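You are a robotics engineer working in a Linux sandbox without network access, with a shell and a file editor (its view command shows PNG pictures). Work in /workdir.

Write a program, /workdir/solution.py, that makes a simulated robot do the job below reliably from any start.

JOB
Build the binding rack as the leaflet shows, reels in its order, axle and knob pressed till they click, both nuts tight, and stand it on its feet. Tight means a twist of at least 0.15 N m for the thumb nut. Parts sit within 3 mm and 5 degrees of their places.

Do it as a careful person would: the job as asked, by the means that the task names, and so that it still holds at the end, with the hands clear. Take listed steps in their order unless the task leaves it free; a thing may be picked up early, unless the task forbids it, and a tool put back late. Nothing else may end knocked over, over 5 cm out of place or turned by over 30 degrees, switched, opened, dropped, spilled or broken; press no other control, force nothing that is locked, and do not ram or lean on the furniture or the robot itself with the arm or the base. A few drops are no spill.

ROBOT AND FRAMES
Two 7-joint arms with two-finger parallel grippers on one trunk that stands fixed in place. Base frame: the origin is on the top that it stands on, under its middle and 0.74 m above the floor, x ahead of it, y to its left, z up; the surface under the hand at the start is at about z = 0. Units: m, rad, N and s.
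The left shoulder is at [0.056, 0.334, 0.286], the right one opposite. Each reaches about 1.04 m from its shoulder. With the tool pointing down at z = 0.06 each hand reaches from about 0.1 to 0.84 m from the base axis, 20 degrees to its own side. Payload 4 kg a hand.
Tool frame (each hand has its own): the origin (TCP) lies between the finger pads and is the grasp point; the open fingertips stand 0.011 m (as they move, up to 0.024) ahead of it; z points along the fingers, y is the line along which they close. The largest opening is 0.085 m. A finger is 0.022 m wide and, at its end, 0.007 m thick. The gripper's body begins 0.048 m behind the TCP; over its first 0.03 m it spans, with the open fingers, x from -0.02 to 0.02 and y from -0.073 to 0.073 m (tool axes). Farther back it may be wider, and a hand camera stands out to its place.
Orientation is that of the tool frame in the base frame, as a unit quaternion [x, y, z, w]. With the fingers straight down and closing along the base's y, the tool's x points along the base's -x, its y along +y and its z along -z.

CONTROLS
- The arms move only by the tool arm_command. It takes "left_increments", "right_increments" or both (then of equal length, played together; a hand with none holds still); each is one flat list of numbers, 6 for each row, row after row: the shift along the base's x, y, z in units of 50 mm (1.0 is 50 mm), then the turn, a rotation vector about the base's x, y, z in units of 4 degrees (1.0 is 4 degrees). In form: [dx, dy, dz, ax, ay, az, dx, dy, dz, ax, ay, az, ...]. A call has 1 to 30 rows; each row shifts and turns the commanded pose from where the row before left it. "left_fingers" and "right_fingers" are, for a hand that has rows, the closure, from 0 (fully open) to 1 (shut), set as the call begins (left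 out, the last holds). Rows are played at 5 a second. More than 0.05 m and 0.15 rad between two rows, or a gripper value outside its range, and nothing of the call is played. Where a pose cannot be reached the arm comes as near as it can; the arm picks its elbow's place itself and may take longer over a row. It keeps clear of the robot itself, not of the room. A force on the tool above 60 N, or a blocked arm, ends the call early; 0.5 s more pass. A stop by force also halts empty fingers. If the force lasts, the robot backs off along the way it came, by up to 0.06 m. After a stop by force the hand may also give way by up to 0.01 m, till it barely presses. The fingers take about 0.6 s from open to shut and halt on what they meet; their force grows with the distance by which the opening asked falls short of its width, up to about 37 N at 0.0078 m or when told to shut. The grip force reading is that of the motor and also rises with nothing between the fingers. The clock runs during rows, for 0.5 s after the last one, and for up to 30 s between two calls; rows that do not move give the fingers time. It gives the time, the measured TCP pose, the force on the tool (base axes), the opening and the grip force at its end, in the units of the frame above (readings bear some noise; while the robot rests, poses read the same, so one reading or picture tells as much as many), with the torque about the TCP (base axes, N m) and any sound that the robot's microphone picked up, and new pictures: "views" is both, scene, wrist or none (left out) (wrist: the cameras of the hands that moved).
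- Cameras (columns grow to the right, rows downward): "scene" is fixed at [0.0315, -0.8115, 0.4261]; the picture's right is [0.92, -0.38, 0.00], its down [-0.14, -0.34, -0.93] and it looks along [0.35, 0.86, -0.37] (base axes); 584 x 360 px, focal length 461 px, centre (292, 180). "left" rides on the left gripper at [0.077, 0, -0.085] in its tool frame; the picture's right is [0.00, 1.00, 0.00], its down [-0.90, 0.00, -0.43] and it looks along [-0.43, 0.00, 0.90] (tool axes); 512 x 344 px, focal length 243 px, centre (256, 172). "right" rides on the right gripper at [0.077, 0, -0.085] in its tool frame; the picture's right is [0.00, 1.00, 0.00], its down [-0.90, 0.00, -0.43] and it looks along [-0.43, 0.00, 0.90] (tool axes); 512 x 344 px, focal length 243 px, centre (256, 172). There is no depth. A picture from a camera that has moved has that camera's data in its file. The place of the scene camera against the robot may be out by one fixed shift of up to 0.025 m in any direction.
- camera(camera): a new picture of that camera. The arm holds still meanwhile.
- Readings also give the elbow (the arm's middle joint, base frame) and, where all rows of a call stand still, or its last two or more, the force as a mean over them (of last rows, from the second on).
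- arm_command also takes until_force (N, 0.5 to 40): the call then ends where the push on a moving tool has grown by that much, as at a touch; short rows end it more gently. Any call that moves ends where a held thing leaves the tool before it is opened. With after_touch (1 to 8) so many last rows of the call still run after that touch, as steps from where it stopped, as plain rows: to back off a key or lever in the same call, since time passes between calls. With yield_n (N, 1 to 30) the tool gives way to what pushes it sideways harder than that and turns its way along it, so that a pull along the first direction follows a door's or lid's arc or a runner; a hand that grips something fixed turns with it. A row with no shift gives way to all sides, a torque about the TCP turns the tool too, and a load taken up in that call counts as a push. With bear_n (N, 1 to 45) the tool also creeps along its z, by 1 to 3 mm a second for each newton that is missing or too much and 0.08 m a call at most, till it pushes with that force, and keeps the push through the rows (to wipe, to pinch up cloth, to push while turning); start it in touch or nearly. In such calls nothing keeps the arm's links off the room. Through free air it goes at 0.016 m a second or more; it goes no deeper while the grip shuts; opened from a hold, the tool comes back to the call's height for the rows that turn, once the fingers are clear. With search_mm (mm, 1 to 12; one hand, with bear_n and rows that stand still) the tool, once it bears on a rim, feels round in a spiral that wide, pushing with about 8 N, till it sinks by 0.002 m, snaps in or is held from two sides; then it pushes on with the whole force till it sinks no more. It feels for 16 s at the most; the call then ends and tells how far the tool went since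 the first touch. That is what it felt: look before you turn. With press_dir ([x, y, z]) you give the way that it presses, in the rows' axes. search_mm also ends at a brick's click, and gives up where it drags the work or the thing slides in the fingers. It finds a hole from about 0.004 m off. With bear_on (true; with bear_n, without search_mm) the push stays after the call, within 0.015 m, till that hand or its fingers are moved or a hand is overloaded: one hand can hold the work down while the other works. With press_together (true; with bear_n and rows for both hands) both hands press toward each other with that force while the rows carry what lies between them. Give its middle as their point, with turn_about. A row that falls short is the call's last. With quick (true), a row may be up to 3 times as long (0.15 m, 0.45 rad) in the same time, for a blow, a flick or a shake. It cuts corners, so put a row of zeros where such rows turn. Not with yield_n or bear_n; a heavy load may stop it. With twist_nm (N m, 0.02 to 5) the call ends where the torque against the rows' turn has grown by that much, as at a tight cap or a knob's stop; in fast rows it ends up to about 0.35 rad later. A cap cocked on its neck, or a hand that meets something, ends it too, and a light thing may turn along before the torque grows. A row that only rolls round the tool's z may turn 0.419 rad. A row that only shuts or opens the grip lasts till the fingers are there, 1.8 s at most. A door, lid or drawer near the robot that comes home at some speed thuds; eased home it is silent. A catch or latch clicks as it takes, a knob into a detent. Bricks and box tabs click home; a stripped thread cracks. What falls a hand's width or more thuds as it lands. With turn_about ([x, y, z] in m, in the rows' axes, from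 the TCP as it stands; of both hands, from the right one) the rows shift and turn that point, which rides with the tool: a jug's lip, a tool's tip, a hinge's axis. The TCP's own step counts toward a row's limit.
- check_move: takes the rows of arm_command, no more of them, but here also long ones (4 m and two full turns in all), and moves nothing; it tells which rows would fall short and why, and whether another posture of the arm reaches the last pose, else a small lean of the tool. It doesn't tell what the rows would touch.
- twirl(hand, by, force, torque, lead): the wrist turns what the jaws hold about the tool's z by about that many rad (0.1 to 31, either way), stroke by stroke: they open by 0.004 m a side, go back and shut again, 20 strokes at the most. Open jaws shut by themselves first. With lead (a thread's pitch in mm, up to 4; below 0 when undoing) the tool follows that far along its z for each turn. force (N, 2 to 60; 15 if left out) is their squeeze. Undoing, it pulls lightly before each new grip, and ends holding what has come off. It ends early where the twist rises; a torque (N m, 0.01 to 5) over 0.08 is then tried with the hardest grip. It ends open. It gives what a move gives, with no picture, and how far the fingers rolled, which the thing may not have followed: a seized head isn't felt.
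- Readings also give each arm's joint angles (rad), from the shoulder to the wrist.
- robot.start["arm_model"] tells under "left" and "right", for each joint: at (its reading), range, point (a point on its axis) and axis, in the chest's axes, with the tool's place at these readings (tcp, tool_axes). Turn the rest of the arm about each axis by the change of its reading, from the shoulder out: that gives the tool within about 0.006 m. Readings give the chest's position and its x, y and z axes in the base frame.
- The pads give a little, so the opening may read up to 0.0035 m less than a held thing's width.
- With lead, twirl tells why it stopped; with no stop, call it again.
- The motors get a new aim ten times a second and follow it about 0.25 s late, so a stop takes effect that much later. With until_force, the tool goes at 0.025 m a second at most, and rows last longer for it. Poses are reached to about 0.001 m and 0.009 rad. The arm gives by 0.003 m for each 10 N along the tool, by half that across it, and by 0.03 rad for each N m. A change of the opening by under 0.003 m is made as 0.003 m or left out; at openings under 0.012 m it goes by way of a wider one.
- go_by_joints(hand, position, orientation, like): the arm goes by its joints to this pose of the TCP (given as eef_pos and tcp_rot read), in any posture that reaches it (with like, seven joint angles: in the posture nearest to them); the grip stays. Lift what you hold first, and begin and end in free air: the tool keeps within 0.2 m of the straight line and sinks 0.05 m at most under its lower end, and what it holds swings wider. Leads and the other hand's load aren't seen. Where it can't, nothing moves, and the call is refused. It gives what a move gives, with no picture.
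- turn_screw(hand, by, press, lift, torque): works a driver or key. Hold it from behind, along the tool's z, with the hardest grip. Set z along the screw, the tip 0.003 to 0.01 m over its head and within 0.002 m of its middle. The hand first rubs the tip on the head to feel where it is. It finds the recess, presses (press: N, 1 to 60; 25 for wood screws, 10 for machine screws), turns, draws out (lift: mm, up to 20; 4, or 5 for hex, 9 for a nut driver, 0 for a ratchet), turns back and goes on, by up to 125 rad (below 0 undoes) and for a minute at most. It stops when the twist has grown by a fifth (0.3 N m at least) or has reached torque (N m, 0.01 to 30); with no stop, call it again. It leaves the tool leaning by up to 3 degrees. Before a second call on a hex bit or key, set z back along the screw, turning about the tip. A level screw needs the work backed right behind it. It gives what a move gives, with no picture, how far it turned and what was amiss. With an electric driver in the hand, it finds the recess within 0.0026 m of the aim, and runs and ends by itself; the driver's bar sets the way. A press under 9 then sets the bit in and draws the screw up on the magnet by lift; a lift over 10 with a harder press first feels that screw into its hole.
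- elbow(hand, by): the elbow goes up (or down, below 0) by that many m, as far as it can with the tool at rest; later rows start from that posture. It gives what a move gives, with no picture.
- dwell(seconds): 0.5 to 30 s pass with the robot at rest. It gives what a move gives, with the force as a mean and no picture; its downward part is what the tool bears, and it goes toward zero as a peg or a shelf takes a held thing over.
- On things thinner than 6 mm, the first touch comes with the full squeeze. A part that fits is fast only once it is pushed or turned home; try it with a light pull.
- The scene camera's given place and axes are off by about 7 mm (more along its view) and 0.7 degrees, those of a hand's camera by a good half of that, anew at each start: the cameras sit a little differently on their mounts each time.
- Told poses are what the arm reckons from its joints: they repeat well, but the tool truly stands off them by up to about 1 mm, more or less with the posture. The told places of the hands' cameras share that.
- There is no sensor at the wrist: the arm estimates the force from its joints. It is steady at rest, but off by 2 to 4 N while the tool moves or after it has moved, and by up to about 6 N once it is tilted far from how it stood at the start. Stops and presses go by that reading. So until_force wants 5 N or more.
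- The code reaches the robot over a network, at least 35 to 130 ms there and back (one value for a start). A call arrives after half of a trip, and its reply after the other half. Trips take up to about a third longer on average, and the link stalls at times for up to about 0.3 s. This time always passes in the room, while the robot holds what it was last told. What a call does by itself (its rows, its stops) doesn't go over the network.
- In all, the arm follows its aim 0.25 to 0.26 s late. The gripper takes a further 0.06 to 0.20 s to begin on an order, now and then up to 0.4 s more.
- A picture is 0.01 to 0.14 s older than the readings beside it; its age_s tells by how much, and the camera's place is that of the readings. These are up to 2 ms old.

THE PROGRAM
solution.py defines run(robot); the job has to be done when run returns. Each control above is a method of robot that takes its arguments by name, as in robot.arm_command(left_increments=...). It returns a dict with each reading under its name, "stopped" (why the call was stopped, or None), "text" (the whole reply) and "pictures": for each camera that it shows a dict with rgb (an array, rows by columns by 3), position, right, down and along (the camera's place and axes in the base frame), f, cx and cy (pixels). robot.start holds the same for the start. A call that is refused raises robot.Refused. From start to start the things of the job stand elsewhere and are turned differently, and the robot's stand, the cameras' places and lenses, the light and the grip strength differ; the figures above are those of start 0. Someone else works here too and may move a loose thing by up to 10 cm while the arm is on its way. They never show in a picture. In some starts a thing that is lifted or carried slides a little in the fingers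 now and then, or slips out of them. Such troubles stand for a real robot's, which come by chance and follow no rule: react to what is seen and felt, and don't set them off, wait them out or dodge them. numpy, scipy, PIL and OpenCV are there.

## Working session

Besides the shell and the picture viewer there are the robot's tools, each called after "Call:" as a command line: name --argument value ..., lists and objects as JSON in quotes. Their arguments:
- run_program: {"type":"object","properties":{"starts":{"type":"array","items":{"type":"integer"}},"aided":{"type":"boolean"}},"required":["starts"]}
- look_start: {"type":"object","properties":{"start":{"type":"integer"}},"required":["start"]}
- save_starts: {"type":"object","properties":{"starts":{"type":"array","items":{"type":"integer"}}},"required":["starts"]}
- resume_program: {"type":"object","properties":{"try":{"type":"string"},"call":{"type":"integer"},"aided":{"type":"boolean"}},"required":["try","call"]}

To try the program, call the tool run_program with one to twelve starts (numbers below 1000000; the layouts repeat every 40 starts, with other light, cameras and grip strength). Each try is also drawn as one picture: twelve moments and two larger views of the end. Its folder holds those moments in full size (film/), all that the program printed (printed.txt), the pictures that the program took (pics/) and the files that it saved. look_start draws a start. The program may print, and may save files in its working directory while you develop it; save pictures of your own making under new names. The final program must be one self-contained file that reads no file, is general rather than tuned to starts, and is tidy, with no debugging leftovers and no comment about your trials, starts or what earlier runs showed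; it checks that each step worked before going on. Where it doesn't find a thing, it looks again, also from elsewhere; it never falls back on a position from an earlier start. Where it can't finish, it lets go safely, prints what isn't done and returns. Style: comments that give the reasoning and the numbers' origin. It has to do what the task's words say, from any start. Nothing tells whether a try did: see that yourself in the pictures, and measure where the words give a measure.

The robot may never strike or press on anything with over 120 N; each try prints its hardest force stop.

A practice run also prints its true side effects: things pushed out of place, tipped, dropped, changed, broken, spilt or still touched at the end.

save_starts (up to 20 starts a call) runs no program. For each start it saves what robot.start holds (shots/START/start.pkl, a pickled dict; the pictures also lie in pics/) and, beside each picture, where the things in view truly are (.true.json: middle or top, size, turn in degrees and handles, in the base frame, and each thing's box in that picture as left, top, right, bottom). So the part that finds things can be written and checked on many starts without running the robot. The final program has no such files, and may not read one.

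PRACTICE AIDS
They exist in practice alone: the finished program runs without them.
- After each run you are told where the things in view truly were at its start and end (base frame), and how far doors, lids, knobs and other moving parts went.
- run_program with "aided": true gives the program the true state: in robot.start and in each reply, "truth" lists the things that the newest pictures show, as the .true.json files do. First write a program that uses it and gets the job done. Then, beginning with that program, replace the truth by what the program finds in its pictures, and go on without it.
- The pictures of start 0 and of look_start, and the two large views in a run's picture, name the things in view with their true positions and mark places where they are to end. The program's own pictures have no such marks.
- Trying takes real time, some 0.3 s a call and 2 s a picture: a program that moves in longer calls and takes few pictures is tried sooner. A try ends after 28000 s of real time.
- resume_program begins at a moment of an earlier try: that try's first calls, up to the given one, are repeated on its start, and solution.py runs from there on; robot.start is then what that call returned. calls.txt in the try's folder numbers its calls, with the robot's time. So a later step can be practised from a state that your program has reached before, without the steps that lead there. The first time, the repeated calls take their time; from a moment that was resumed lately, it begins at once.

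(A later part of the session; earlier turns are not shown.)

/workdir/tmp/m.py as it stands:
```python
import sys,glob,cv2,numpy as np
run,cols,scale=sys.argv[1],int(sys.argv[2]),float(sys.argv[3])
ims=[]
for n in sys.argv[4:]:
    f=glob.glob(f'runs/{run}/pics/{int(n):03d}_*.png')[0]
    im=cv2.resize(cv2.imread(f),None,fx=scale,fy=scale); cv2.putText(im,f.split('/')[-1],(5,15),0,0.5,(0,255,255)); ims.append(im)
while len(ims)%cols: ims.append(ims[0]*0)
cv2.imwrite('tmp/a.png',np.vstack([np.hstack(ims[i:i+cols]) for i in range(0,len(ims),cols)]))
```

View /workdir/tmp/a.png

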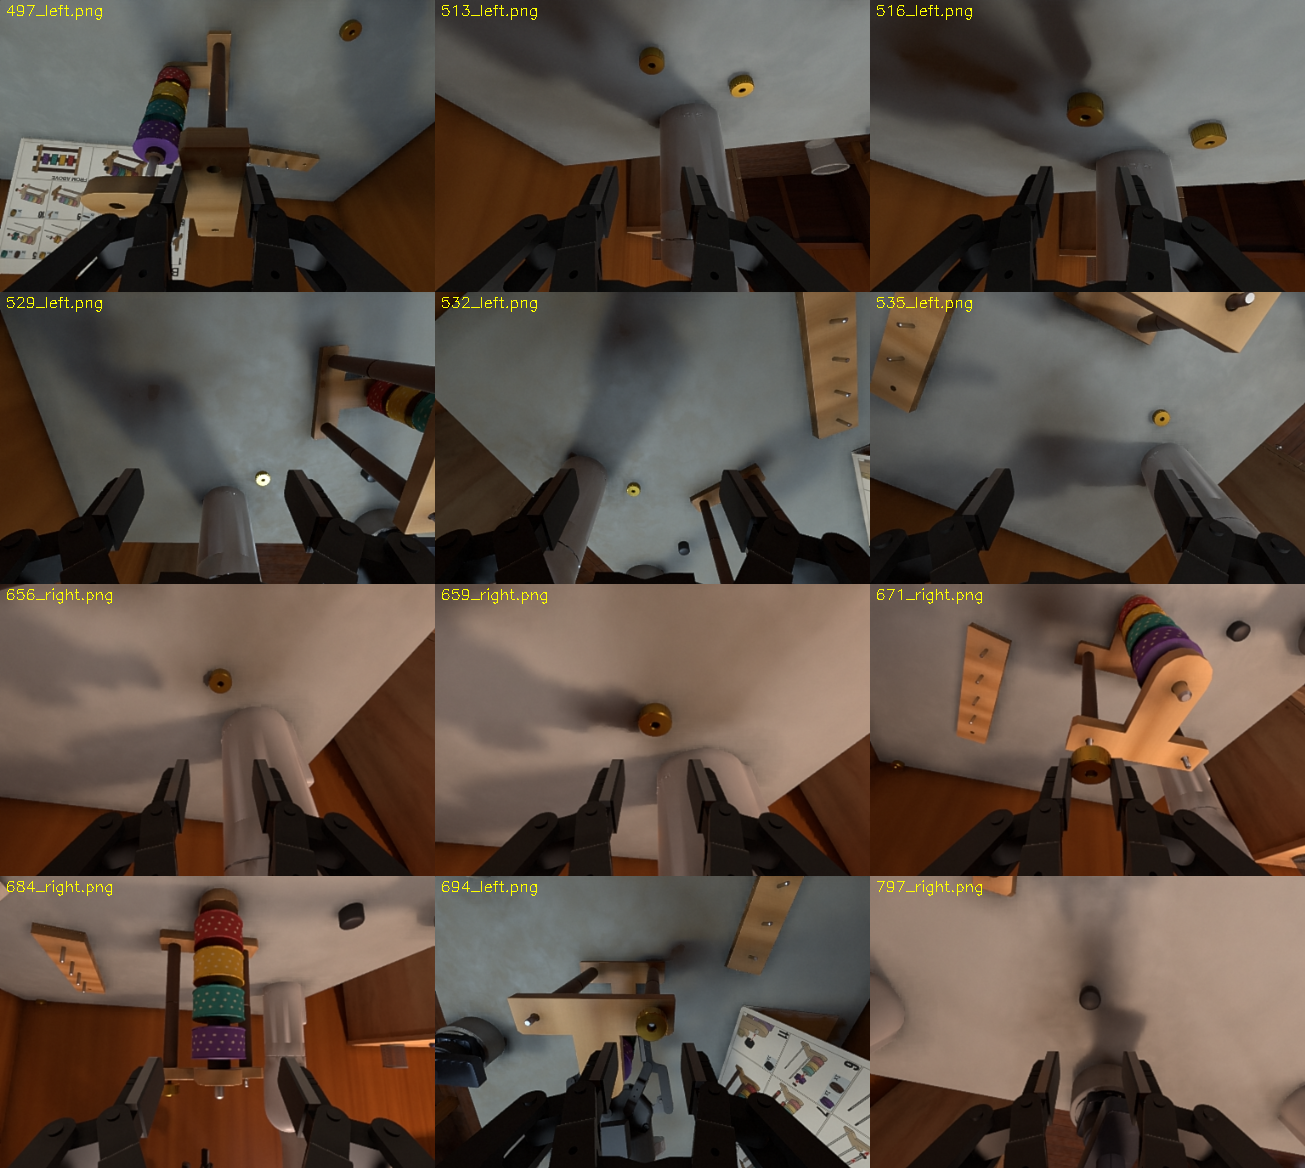

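```bash
cd /workdir && cat src/i_handle.py src/h_look.py
```

```text
# ----------------------------------------------------------------------- taking and placing
# How far above a thing's underside the fingertips end. The axle is held so deep that the
# palm is right over its end, and can push it.
GRIP_LOW = {'spacer': 0.0018, 'reel': 0.005, 'sleeve': 0.060, 'nut': 0.003, 'knob': 0.005,
            'axle': 0.143, 'frame': 0.0025, 'cheek': 0.0025}
# Leans of the hand in degrees, first the usual ones. At 38 the wrist clears the shaft while
# the camera, underneath, still clears the bench. Below 0 the camera is on top.
USUAL_LEANS = {'axle': (0,), 'cheek': (0, 25, -25), 'nut': (0, 38), 'knob': (0, 38)}
MORE_LEANS = (48, 28, 18, 9, -12, -25, -40, -60)
SPARE_OPENING = 0.014
EASY = 1.5       # a way that costs more comes close to things or to the joints' ends


class Grip:
    """One way for the fingers to hold a thing: the tool's pose in the thing's own frame.

    The upright through point runs through the middle of the pads' square ends.
    """

    def __init__(self, kind, lean, point=(0, 0, 0), side=0, width=None, low=None):
        self.lean, self.width = np.radians(lean), width or 2 * TURNED[kind][0]
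        R = tool_axes(np.radians(side), self.lean)
        height = (low or GRIP_LOW[kind]) + FINGER_HALF * (np.cos(self.lean) + abs(np.sin(self.lean)))
        self.pose = Pose(point + height * Z - R[:, 2] * (finger_reach(self.width) - FINGER_HALF), R)
        self.opening = self.width + SPARE_OPENING


def grips(thing, leans):
    """Round parts are taken across; the cheek across its stem, or across one end of its bar."""
    if thing.kind == 'cheek':
        stem = [((0, -0.035, 0), side, 2 * STEM_HALF) for side in (90, -90)]
        bar = [((x, RODS[0, 1], 0), side, BAR_TOP - FOOT) for x in (-0.038, 0.038) for side in (0, 180)]
        return [Grip('cheek', lean, *place) for lean in leans for place in stem + bar]
    if not thing.fallen:
        return [Grip(thing.kind, lean) for lean in leans]
    # On a fallen part the pads' corners (16 mm from their middle) have to stay off the bench.
    # That leaves a flat ring little pad, unless they reach past its underside.
    point = max(0, 0.0172 - resting_poses(thing.kind, True)[0].at(thing.height / 2 * Z)[2]) * X
    low = {'spacer': -0.003, 'nut': -0.002, 'knob': 0.001, 'axle': 0.1}.get(thing.kind)
    return [Grip(thing.kind, lean, point, low=low) for lean in leans if lean > 30]


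def rescue_grips(thing):
    """(cost, grip) for a part however it lies: the fingers close level, with little to spare."""
    if thing.kind == 'cheek':
        return [(abs(grip.lean), grip) for grip in grips(thing, (0, 25, -25, 45, -45))]
    (radius, height, _), axis = TURNED[thing.kind], thing.pose.R[:, 2]
    tilt, along, long = np.hypot(*axis[:2]), np.degrees(heading(axis)), height > 0.05
    # The pads close within 20 degrees of square to its axis or, on its faces, of along it.
    sides = [(along + side, 2 * radius) for side in range(0, 360, 10)
             if tilt * abs(np.sin(np.radians(side))) < (0.1 if long else 0.34)]
    sides += [(along + side, height) for side in (90, -90) if tilt > 0.94 and not long]
    depth = radius if long and tilt > 0.5 else radius * tilt + height / 2 * abs(axis[2])
    # The fingertips go past its middle or, if it is about upright, at least 5 mm past its top.
    # The axle is so thin that they had better go past its underside.
    lows = [(0, max(0.002, depth - FINGER_HALF)), (0.8, depth + height / 2 - 0.005 - 0.015 * long)]
    if tilt > 0.34:
        lows = [(0, -0.005), (0.3, -0.0002), (0.8, 0.0013)] if thing.kind == 'axle' else lows[:1]
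    found = []
    for (side, width), lean, shift, (cost, low) in itertools.product(
            sides, (0, 18, -18, 35, -35, 50, -50, -65), (0, 0.5, -0.5, 1, -1), lows):
        offset = shift * (min(0.4 * height, 0.065) * axis if long else 0.008 * level(np.radians(side)))
        grip = Grip(thing.kind, lean, thing.middle + offset - depth * Z, side, width, low)
        grip.pose, grip.opening = thing.pose.inverse() @ grip.pose, width + 0.008
        # It would squirt out unless the pads cover 3 mm of the line that they press on.
        across, _, ahead = grip.pose.local(np.outer(np.arange(0, height, 0.001), Z)).T
        if width != height and ((abs(across) < FINGER_HALF - 0.001) & (ahead < finger_reach(width) - 0.001)).sum() < 3:
            continue
        # It can be stood upright afterwards only if the fingers point partly along its axis.
        skew, lengthwise = abs(grip.pose.R[2, 1]), -grip.pose.R[2, 2]
        lengthwise = {'axle': 1, 'knob': lengthwise}.get(thing.kind, abs(lengthwise))
        found.append((cost + 0.5 * abs(grip.lean) + 0.2 * abs(shift) + 12 * np.linalg.norm(offset)
                      + 3 * min(skew, 1 - skew) + 1.5 * (lengthwise < 0.5) + 4 * max(0, -lengthwise), grip))
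    return found


def approaches(at):
    """(cost, poses) that lead to a grip, through a pose to look from and one just over it.

    Under something, or close by it, a leaning hand can also come in at a slant.
    """
    near, nearer = at.raised(0.045), at.raised(0.012)
    return [(0, [near.moved(0.085 * Z + 0.05 * backward(at)), near, at]),
            (0.6, [nearer.moved(-0.12 * at.R[:, 2]), nearer, at])][:1 + (at.R[2, 2] > -0.9)]


def spins(kind):
    """The turns about its axis that leave a thing as it is."""
    return [lying(0 * Z, yaw) for yaw in np.radians(np.arange(0, 360, 15) if kind in TURNED else [0])]


def backward(tool):
    """The level part of the way from the fingers to the wrist."""
    return flat(-tool.R[:, 2])


class Place:
    """Where a part is to go: a seat on a carrier, or (None) a pose on the bench.

    rise is how far over that seat it meets the shaft or hole that it goes onto. It is
    there once it has come down to within slack of the seat.
    """

    def __init__(self, carrier, seat, rise=0.0, slack=0.008):
        self.carrier, self.seat, self.rise, self.slack = carrier, seat, rise, slack

    @property
    def pose(self):
        return self.carrier.pose @ self.seat if self.carrier else self.seat


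class Handler(Lookout):
    """Takes parts up and puts them down, looking before each touch."""

    def take_ways(self, hand, thing, grip):
        """Ways to a grip on a part, from any side that is as good as another."""
        alike = [thing.pose @ spin for spin in spins(thing.kind)]
        if thing.fallen:
            alike = [thing.pose] + [flipped(thing.pose, thing)] * (thing.kind not in ONE_WAY)
        options = [(cost, poses, grip) for pose in alike
                   for cost, poses in approaches(pose @ grip.pose)[:1 if thing.carrier else 2]]
        return self.ways(hand, options, opening=grip.opening, load=(thing, grip.pose.inverse()),
                         mate=thing.carrier, others=self.at_home(other(hand)))

    def put_ways(self, hand, thing, hold, opening, place):
        """Ways through a pose to look from, one over the place, and the place itself."""
        options = []
        for spin in spins(thing.kind):
            at = place.pose @ spin @ hold.inverse()
            near = at.raised(place.rise + 0.018)
            # Fingers that do not close level would let a part roll off the lower one.
            options += [(cost + 5 * abs(at.R[2, 1]), [near.moved(0.02 * Z + back * backward(at)), near, at], None)
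                        for cost, back in ((0, 0.12), (0.5, 0.03)) if at.R[2, 2] < -0.3]
        return self.ways(hand, options, opening=opening, load=(thing, hold), mate=place.carrier,
                         others=self.at_home(other(hand)))

    def leads_to(self, way):
        """Whether a path leads to the start of a way, with both arms setting out from home."""
        room = self.room(way.hand, way.tag.opening, others=self.at_home(other(way.hand)) + (0, 0, 0, 0.02))
        return room.path(self.homes[way.hand].q, way.q, self.mishaps) is not None

    def plans(self, parts, place):
        """Yield (part, way to take it) for grips that also serve at the place, the best first."""
        for leans in (USUAL_LEANS.get(parts[0].kind, (38, 0)), MORE_LEANS):
            ranked, puts = [], {}
            for hand, part in itertools.product(HANDS, parts):
                for k, grip in enumerate(grips(part, leans)):
                    key = hand, k, part.fallen
                    if key not in puts:
                        puts[key] = self.put_ways(hand, part, grip.pose.inverse(), grip.opening, place)
                    ranked += [(puts[key][0].cost + way.cost + abs(grip.lean) + part.fallen + 0.3 * rank, part, way)
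                               for rank, way in enumerate(puts[key] and self.take_ways(hand, part, grip)[:3])]
            for _, part, way in sorted(ranked, key=lambda entry: entry[0])[:8]:
                if self.leads_to(way):
                    yield part, way

    def approach(self, way):
        """Bring an empty hand to the start of a way, with the other one out of the way; False if it cannot."""
        self.go_home(other(way.hand))
        self.set_opening(way.hand, way.tag.opening)
        if self.travel(way.hand, way.q):
            return True
        self.go_home(way.hand)
        return self.travel(way.hand, way.q)

    def fetch(self, plans):
        """Take a part by the first plan that the arm can follow; gives the hand, or None."""
        for part, way in plans:
            if self.approach(way):
                self.take(part, way)
                self.withdraw(way.hand)
                return way.hand
        return None

    def take(self, thing, way):
        """From the start of a way, measure a part twice and close the fingers on it."""
        hand, grip, expected, middle = way.hand, way.tag, thing.pose, thing.middle
        self.way_out[hand] = grip.opening, way.poses[1].p[2], way.poses[0]
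        for stage in (1, 2):
            self.measure(self.look(hand), thing)
            if np.linalg.norm(thing.middle - middle) > 0.012:
                raise Trouble(f'the {thing.name} has been moved')
            # A round part has a heading worth following only once it has fallen over.
            pose = thing.pose if thing.kind in BOARDS or thing.fallen else expected.moved(thing.middle - middle)
            _, near, at = (pose @ expected.inverse() @ planned for planned in way.poses)
            self.move(hand, near if stage == 1 else at.raised(0.012))
        if self.move(hand, at, step=0.004, touch=TOUCH + 3):
            thing.lost = True
            raise Trouble(f'the fingers met something at the {thing.name}')
        self.settle(hand, at)
        self.close_on(hand, thing, grip)
        thing.put_on(None, at @ grip.pose.inverse())
        thing.askew, thing.mishaps = False, 0
        self.held[hand], self.hold[hand] = thing, self.pose(hand).inverse() @ thing.pose

    def close_on(self, hand, thing, grip, opening=0):
        self.set_opening(hand, opening)
        thing.gripped = self.opening(hand)
        if not -0.004 < thing.gripped - grip.width < 0.003:
            # A nut that is a turn or more down its thread can only stray with the frame.
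            (thing.carrier if thing.turned > 2 * np.pi else thing).lost = True
            raise Trouble(f'the fingers did not close on the {thing.name}')

    def tool_for(self, hand, target):
        """The tool's pose, nearest to how it stands, that has the held thing at a target."""
        thing = self.held[hand]
        R = swing(thing.pose.R[:, 2], target.R[:, 2]) @ thing.pose.R if thing.kind in TURNED else target.R
        return Pose(target.p, R) @ self.hold[hand].inverse()

    def bring(self, hand, place):
        """Carry the held part to where it can be lowered onto a place, and measure both."""
        thing = self.held[hand]
        opening = thing.gripped + SPARE_OPENING
        self.go_home(other(hand))
        for _ in range(3):
            hold, target = self.hold[hand], place.pose
            way = self.reach(self.put_ways(hand, thing, hold, opening, place))
            if not way:
                raise Trouble(f'no free way leads to the place for the {thing.name}')
            view = self.look(hand)
            # The hand's own camera looks along the axle, and cannot tell well if that has swung between the pads.
            swings = thing.kind == 'axle' and (thing.mishaps or hold.R[2, 2] > -0.95)
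            self.measure_hold([view] + (self.side_views(hand) if swings else []), hand)
            if place.carrier:
                self.measure(view, place.carrier)
            # The way holds good for small changes only.
            changes = np.array([hold.distance(self.hold[hand]), target.distance(place.pose)])
            if (changes < (0.005, 0.06)).all():
                break
        # The axle reaches so far up between the fingers that they have to rise more to be clear of it.
        self.way_out[hand] = opening, way.poses[1].p[2], way.poses[0].raised(0.035 * (thing.kind == 'axle'))

    def lower(self, hand, place):
        """Lower the held part onto a place until it rests there, feeling for the way in."""
        self.bring(hand, place)
        thing, target = self.held[hand], place.pose
        at, clicks = self.tool_for(hand, target), self.clicks
        self.move(hand, at.raised(place.rise + 0.018))
        if not (self.clicks > clicks or self.move(hand, at.raised(place.rise + 0.005), step=0.005, touch=TOUCH)):
            self.settle(hand, at.raised(place.rise + 0.005), self.hold[hand].p)
        for _ in range(6):
            down = thing.pose.p[2] - target.p[2] + place.slack + 0.002
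            touched = self.clicks > clicks or self.move(hand, self.pose(hand).raised(-down), step=0.005, touch=TOUCH)
            short = thing.pose.p[2] - target.p[2]
            if not touched and short < 0.001 - place.slack:
                break
            # A part that has slid down in the fingers can click home sooner than expected.
            if short < place.slack or self.clicks > clicks:
                return
            if not place.rise or short > place.rise + 0.01:
                # Nothing should be there, and the force reading can deceive: back off and try again.
                self.move(hand, self.pose(hand).raised(0.004))
            elif not self.feel_in(hand, short > place.rise - 0.006):
                break
        raise Trouble(f'the {thing.name} does not come to rest in its place')

    def feel_in(self, hand, on_top):
        """Hop the held part about on the rim that stopped it; tells whether it sank in.

        The doubt about the hole is a cloud of guesses. A miss discounts those near it, and
        the next hop aims where most are left. On top of a shaft the doubt is 1 to 2 mm, most
        along the camera's heading, and the bore's play takes the shaft from 0.8 mm off.
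        Farther down, at the shoulder under a rod's thread, there is less of both.
        """
        thing = self.held[hand]
        rim, yaw = thing.middle, thing.pose.yaw
        # The cheek's turn counts by how far it moves its holes.
< truncated lines 268-280 >
...      # Aiming 2.5 mm under the rim presses on it with some 6 N.
            rows = np.outer([0.004 if hop else 0.0015, 0.002, 0, -0.004, -0.002, 0], [0, 0, 1, 0, 0, 0])
            rows[1] += [*shift, *spin]
            stopped = self.rows(hand, rows)
            self.check_hold(hand)
            if stopped or thing.middle[2] < rim[2] - 0.0014:
                return not stopped
            # A part that creeps up in the fingers has not sunk.
            rim[2] = min(rim[2], thing.middle[2] + 0.0004)
        return False

    def let_go(self, hand, place):
        thing = self.held[hand]
        self.held[hand] = None
        thing.put_on(place.carrier, place.seat)
        thuds = self.heard['thud']
        self.withdraw(hand)
        if self.heard['thud'] > thuds:
            thing.lost = True
            raise Trouble(f'the {thing.name} fell when it was let go')

    def free_poses(self, thing):
        """Empty places for a thing in the part of the bench that is easy to work on, the best first."""
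        others = np.vstack([self.fixtures, spheres_of(
            t for t in self.things if t is not thing and t.carrier is not thing and not t.lost)])
        others = others[others[:, 2] < TIP_Z + 0.05]
        yaws = np.radians(np.arange(0, 360, 45)) if thing.kind in BOARDS else [0]
        middle, own = flat(thing.pose.local(thing.middle)), own_balls(thing.kind)[::3]
        ranked = []
        for spot, yaw in itertools.product(plane_grid(np.arange(0.2, 0.5, 0.04),
                                                      np.arange(-0.3, 0.4, 0.05)).reshape(-1, 3), yaws):
            pose = lying(spot, yaw) @ Pose(-middle)
            apart = np.linalg.norm(pose.at(own[:, :3])[:, None, :2] - others[:, :2], axis=2)
            gap = min((apart - own[:, 3:] - others[:, 3]).min(), (self.corner - spot[:2]).min() - 0.1)
            if gap > 0.015:
                # Room round it counts most; the frame should not be moved far either.
                effort = np.dot(thing.pose.distance(pose), (1, 0.04)) * (thing.kind == 'frame')
                ranked.append((np.linalg.norm(spot - (0.33, 0.03, 0)) - 3 * min(gap, 0.09) + effort, pose))
        poses = []
        for _, pose in sorted(ranked, key=lambda entry: entry[0]):
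            if all(np.dot(pose.distance(better), (1, 0.1)) > 0.06 for better in poses):
                poses.append(pose)
        return poses

    def holder_places(self, thing):
        """The empty places in the holder that would take this part."""
        holder = self.all('holder')[0]
        return [Place(holder, seat, AXLE_STUB if kind == 'axle' else PEG_TOP - HOLDER_H, 0.006)
                for kind, seat in HOLDER_SEATS
                if kind == thing.kind and all(rider.seat.distance(seat)[0] > 0.01 for rider in holder.riders)]

    def rescue_ways(self, thing):
        """Yield ways to any grip at all on a part, about the best first.

        There are thousands of grips, so they are ranked by the hand's room alone and planned in batches.
        """
        rooms = {hand: dict(mate=thing, snug=True, others=self.at_home(other(hand))) for hand in HANDS}
        choice, ranked, dice = rescue_grips(thing), [], np.random.default_rng(thing.rescues)
        for opening in {grip.opening for _, grip in choice}:
            some = [(cost, grip, thing.pose @ grip.pose) for cost, grip in choice if grip.opening == opening]
            gaps = self.room('left', opening, **rooms['left']).line_clearance(*sample_lines([[at] for *_, at in some]))
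            # After a try that failed, chance makes for another grip.
            ranked += [(cost + dice.uniform(0, 0.3 * min(thing.rescues - 1, 3)), gap, grip, at)
                       for (cost, grip, at), gap in zip(some, gaps) if gap > 0]
        ranked.sort(key=lambda entry: entry[0] + Room.tightness(entry[1]))
        for first in range(0, len(ranked), 100):
            batch, ways = ranked[first:first + 100], []
            for hand, opening in itertools.product(HANDS, {grip.opening for _, _, grip, _ in batch}):
                ways += self.ways(hand, [(cost + more, poses, grip) for cost, _, grip, at in batch
                                         if grip.opening == opening for more, poses in approaches(at)],
                                  opening=opening, **rooms[hand])
            yield from filter(self.leads_to, sorted(ways, key=lambda way: way.cost)[:4])


# ------------------------------------------------------------------- keeping track of things
# A tour of the bench: hand, the point looked at, and the camera's heading in degrees. The
# headings differ widely, which is what tells a camera's mount error from a thing's place.
# The right arm goes first, since the left one may stand close by a wall not yet seen.
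TOUR = [('right', (0.42, 0.10), -90), ('right', (0.18, -0.15), 0), ('right', (0.30, -0.45), 90),
        ('right', (0.48, -0.25), -135), ('left', (0.33, 0.0), 90), ('left', (0.13, 0.22), 0),
        ('left', (0.48, 0.36), -90), ('left', (0.20, 0.50), -45)]
# Play in the fingers, in level axes with y along their closing. Mostly a thing sits as it was
# taken, which is known better than one view can tell. Its weight can pull it some way down
# the pads, and a knock can shift or turn it between them.
SNUG = np.array([0.0006, 0.0004, 0.0006, 0.005, 0.012, 0.005])
SLID = np.array([0.0008, 0.0005, 0.005, 0.005, 0.015, 0.005])
KNOCKED = np.array([0.005, 0.0005, 0.005, 0.005, 0.15, 0.005])


class Lookout(Hands):
    """Finds the things of the job, and finds them again."""

    def __init__(self, robot):
        super().__init__(robot)
        self.order, self.homes = None, {}
        self.fixtures = np.vstack([MAST] + [arm.column for arm in self.arms.values()])

    def all(self, kind):
        return [thing for thing in self.things if thing.kind == kind]

    def look_at(self, hand, point, side, distance=0.52):
        """A view of a point on the bench from about this heading, or None if out of reach."""
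        point = np.append(np.minimum(point[:2], self.corner - 0.12), 0)
        sides = side + np.radians([0, 20, -20, 40, -40, 70, -70])
        options = [(cost + 8 * more, poses, tag) for more in (0, 0.06)
                   for cost, poses, tag in self.view_options(point, distance + more, sides, (0.0, 0.25))]
        return self.look(hand) if self.reach(self.ways(hand, options)) else None

    def survey(self):
        """Find the walls and all things, read the leaflet, and calibrate the cameras."""
        views = [self.view(hand, self.robot.start['pictures'][hand]) for hand in HANDS]
        for shift in ((0, 0), (-0.06, 0.06), (0.06, -0.06)):
            for hand, point, side in TOUR:
                self.corner = np.array([old if new is None else new
                                        for old, new in zip(self.corner, find_corner(views))])
                view = self.look_at(hand, np.add(point, shift), np.radians(side) + 8 * shift[0])
                views += [view] if view else []
            self.things = identify(views, self.corner, self.fixtures) or []
            self.order = self.things and read_leaflet(views, self.all('leaflet')[0])
            if self.order:
                break
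            # Something may have been moved meanwhile, so the next tour counts alone.
            views = views[-1:]
        else:
            raise Trouble('not all parts were found, or the leaflet could not be read')
        self.floor = 0.0
        self.find_homes()

    def find_homes(self):
        """Each hand waits high up on its own side, as far out as the wall allows."""
        for hand, sign in zip(HANDS, (1, -1)):
            options = [(10 * k / 8, [Pose(self.arms[hand].shoulder * (1, 1, 0) + 0.25 * level(a) + 0.45 * Z,
                                          tool_axes(a))], None)
                       for k, a in enumerate(sign * np.radians(np.arange(45, -46, -15)))]
            self.homes[hand] = self.ways(hand, options, others=np.zeros((0, 4)))[0]

    def at_home(self, hand):
        """The arm's spheres when it is out of the other one's way."""
        return self.arms[hand].body(self.homes[hand].q, self.opening(hand))

    def go_home(self, hand):
        if np.abs(self.joints(hand) - self.homes[hand].q).max() > 0.3 and not self.reach([self.homes[hand]]):
            raise Trouble(f'the {hand} arm found no way back')

    def measure(self, view, thing):
        """Correct the pose of a thing that is not held; None if it is out of view."""
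        found = refit([view], thing, self.things)
        if found is False:
            # It may have gone with what it sits on.
            thing.lost = (thing.carrier or thing).lost = True
            raise Trouble(f'the {thing.name} is no longer where it was')
        return found

    def measure_hold(self, views, hand):
        """Correct the pose of the held thing in the fingers, where it shows."""
        thing, tool = self.held[hand], self.pose(hand)
        # Edges behind it can match two thirds of its outline by chance, so a big change needs more.
        guesses = ([(thing.pose, SNUG, least_share(thing), 0.07)]
                   + [(thing.pose.raised(-dz), SLID, 0.74, 0.07) for dz in np.arange(0, 0.021, 0.004)]
                   + [(thing.pose, KNOCKED, 0.74, 0.2 if len(views) == 1 else 0)])
        refit(views, thing, [], guesses, lying(tool.p, heading(tool.R[:, 1]) + np.pi / 2))
        self.hold[hand] = tool.inverse() @ thing.pose

    def side_views(self, hand):
        """A view of the held thing from the other hand, if that can look about along the fingers' closing."""
        helper, closing = other(hand), heading(self.pose(hand).R[:, 1])
        options = [(2 * abs(np.sin(side)) - lean, poses, None)
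                   for side, lean in itertools.product(np.radians(np.arange(0, 360, 20)), (0.2, 0.5, 0.8))
                   for _, poses, _ in self.view_options(self.held[hand].middle, 0.32, [closing + side], [lean])]
        self.set_opening(helper, FULL_OPENING)
        if not self.reach(self.ways(helper, options)):
            return []
        view = self.look(helper)
        self.go_home(helper)
        return [view]

    def free_hands(self, point):
        """The empty hands, the one on this point's side first."""
        return [hand for hand in HANDS[::1 if point[1] > 0 else -1] if self.held[hand] is None]

    def look_round(self, point, distance, count=3):
        """Views of a point from headings that lie at least 60 degrees apart."""
        views = []
        for hand in self.free_hands(point):
            self.go_home(other(hand))
            self.set_opening(hand, FULL_OPENING)
            options = [(2 * abs(lean) + 8 * more, poses, None) for more in (0, 0.08) for lean in (0.0, 0.3, -0.3)
                       for _, poses, _ in self.view_options(
                           point, distance + more, np.radians(np.arange(0, 360, 30)), [lean])]
            while len(views) < count:
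                fresh = [option for option in options
                         if all(abs(wrap(option[1][0].yaw - view.tool.yaw)) > 1 for view in views)]
                if not self.reach(self.ways(hand, fresh)):
                    break
                views.append(self.look(hand))
            if len(views) == count:
                break
        return views

    def searches(self, point, scopes):
        """Searches round a point, as views and the corners of what they cover.

        A scope is how far off the cameras stand and how far the search reaches, or None for the whole bench.
        """
        low, high = self.corner - (BENCH_DEPTH, BENCH_WIDTH), self.corner - 0.005
        for scope in scopes:
            if scope:
                distance, reach = scope
                views = self.look_round(np.append(point[:2].clip(low + 0.05, high - 0.05), point[2]), distance)
                yield views, (point[:2] - reach).clip(low, high - reach), (point[:2] + reach).clip(low + reach, high)
            else:
                views = []
                for hand, spot, side in TOUR:
                    hand = hand if self.held[hand] is None else other(hand)
                    self.go_home(other(hand))
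                    views += filter(None, [self.look_at(hand, spot, np.radians(side), 0.46)])
                yield views, low, high

    def sightings(self, thing, places):
        """Yield sightings of a lost thing from ever wider searches.

        Shadows and corners can pass for a small part, so all but the clearest are rated anew from close by.
        """
        def search(point, scopes, hints=()):
            for views, low, high in self.searches(point, scopes):
                known = [t for t in self.things if not t.lost and t.carrier is not thing]
                yield Search(views, low, high, thing, known, self.fixtures).sightings(places, hints) if views else []

        close, seen = (0.34, 0.17) if thing.kind in (*BOARDS, 'axle') else (0.22, 0.09), []
        last = np.append(thing.middle[:2], max([0.02] + [0.6 * seat.p[2] for carrier, seat in places if carrier]))
        for wide, sightings in enumerate(search(last, [(0.34, 0.17), (0.5, 0.4), None])):
            for far in sightings[:3]:
                if not wide and not far.askew and far.score > least_share(thing) + 0.33:
                    yield far
                elif not far.near(seen):
                    seen.append(far)
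                    yield from next(search(far.middle, [close], [far] * (not far.carrier)))[:1]

    def stay_high(self, height):
        """While something tall is astray, the hands go straight up and then stay above it."""
        self.floor = height
        for hand in sorted(HANDS, key=lambda hand: -self.pose(hand).p[2]):
            lowest = np.append(spheres_of(filter(None, [self.held[hand]]))[:, 2], self.pose(hand).p[2]).min() - 0.06
            if lowest < height:
                self.rows(hand, [[0, 0, (height - lowest) / 15, 0, 0, 0]] * 15)
                self.check_hold(hand)

    def find(self, thing, places=()):
        """Find a lost thing: at one of these places (carrier, seat), or anywhere."""
        if thing.kind in ('frame', 'holder', 'axle'):
            self.stay_high(OVER_ALL)
        elif thing.kind == 'sleeve':
            self.stay_high(HOLDER_H + thing.height + 0.015)
        thing.lost, found = True, []
        thing.put_on(None, thing.pose)
        for sighting in self.sightings(thing, places):
            found.append(sighting)
            if sighting.score > least_share(thing) + 0.17:
                break
        # Of doubtful sightings, those near its last place are likelier.
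        best = max(found, key=lambda one: one.score - 0.2 * np.linalg.norm(flat(one.middle - thing.middle)), default=None)
        if not best or best.score < least_share(thing) - 0.05:
            raise Trouble(f'the {thing.name} is nowhere to be seen')
        thing.put_on(best.carrier, best.seat)
        thing.lost, thing.askew, self.floor = False, best.askew, 0.0
```

```bash
cd /workdir && ./py tmp/m.py 042_start436 3 0.85 971 975 978 1168 1171 1175 1186 1190 1196 1199 1202 1206; sed -n 470,500p runs/042_start436/calls.txt | tr '\n' ';'
```

```text
470 797.0 s arm_command;471 798.6 s arm_command;472 800.1 s arm_command;473 800.9 s arm_command;474 802.1 s arm_command;475 803.9 s arm_command;476 805.7 s arm_command;477 806.9 s arm_command;478 808.1 s arm_command;479 809.5 s arm_command;480 811.7 s go_by_joints;481 812.5 s arm_command;482 812.6 s camera;483 815.6 s go_by_joints;484 816.4 s arm_command;485 816.5 s camera;486 821.6 s go_by_joints;487 822.5 s arm_command;488 822.5 s camera;489 831.0 s go_by_joints;490 832.7 s go_by_joints;491 833.5 s arm_command;492 833.6 s camera;493 838.0 s go_by_joints;494 838.8 s arm_command;495 838.9 s camera;496 844.5 s go_by_joints;497 845.3 s arm_command;498 845.4 s camera;499 851.6 s go_by_joints;500 852.4 s arm_command;
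```

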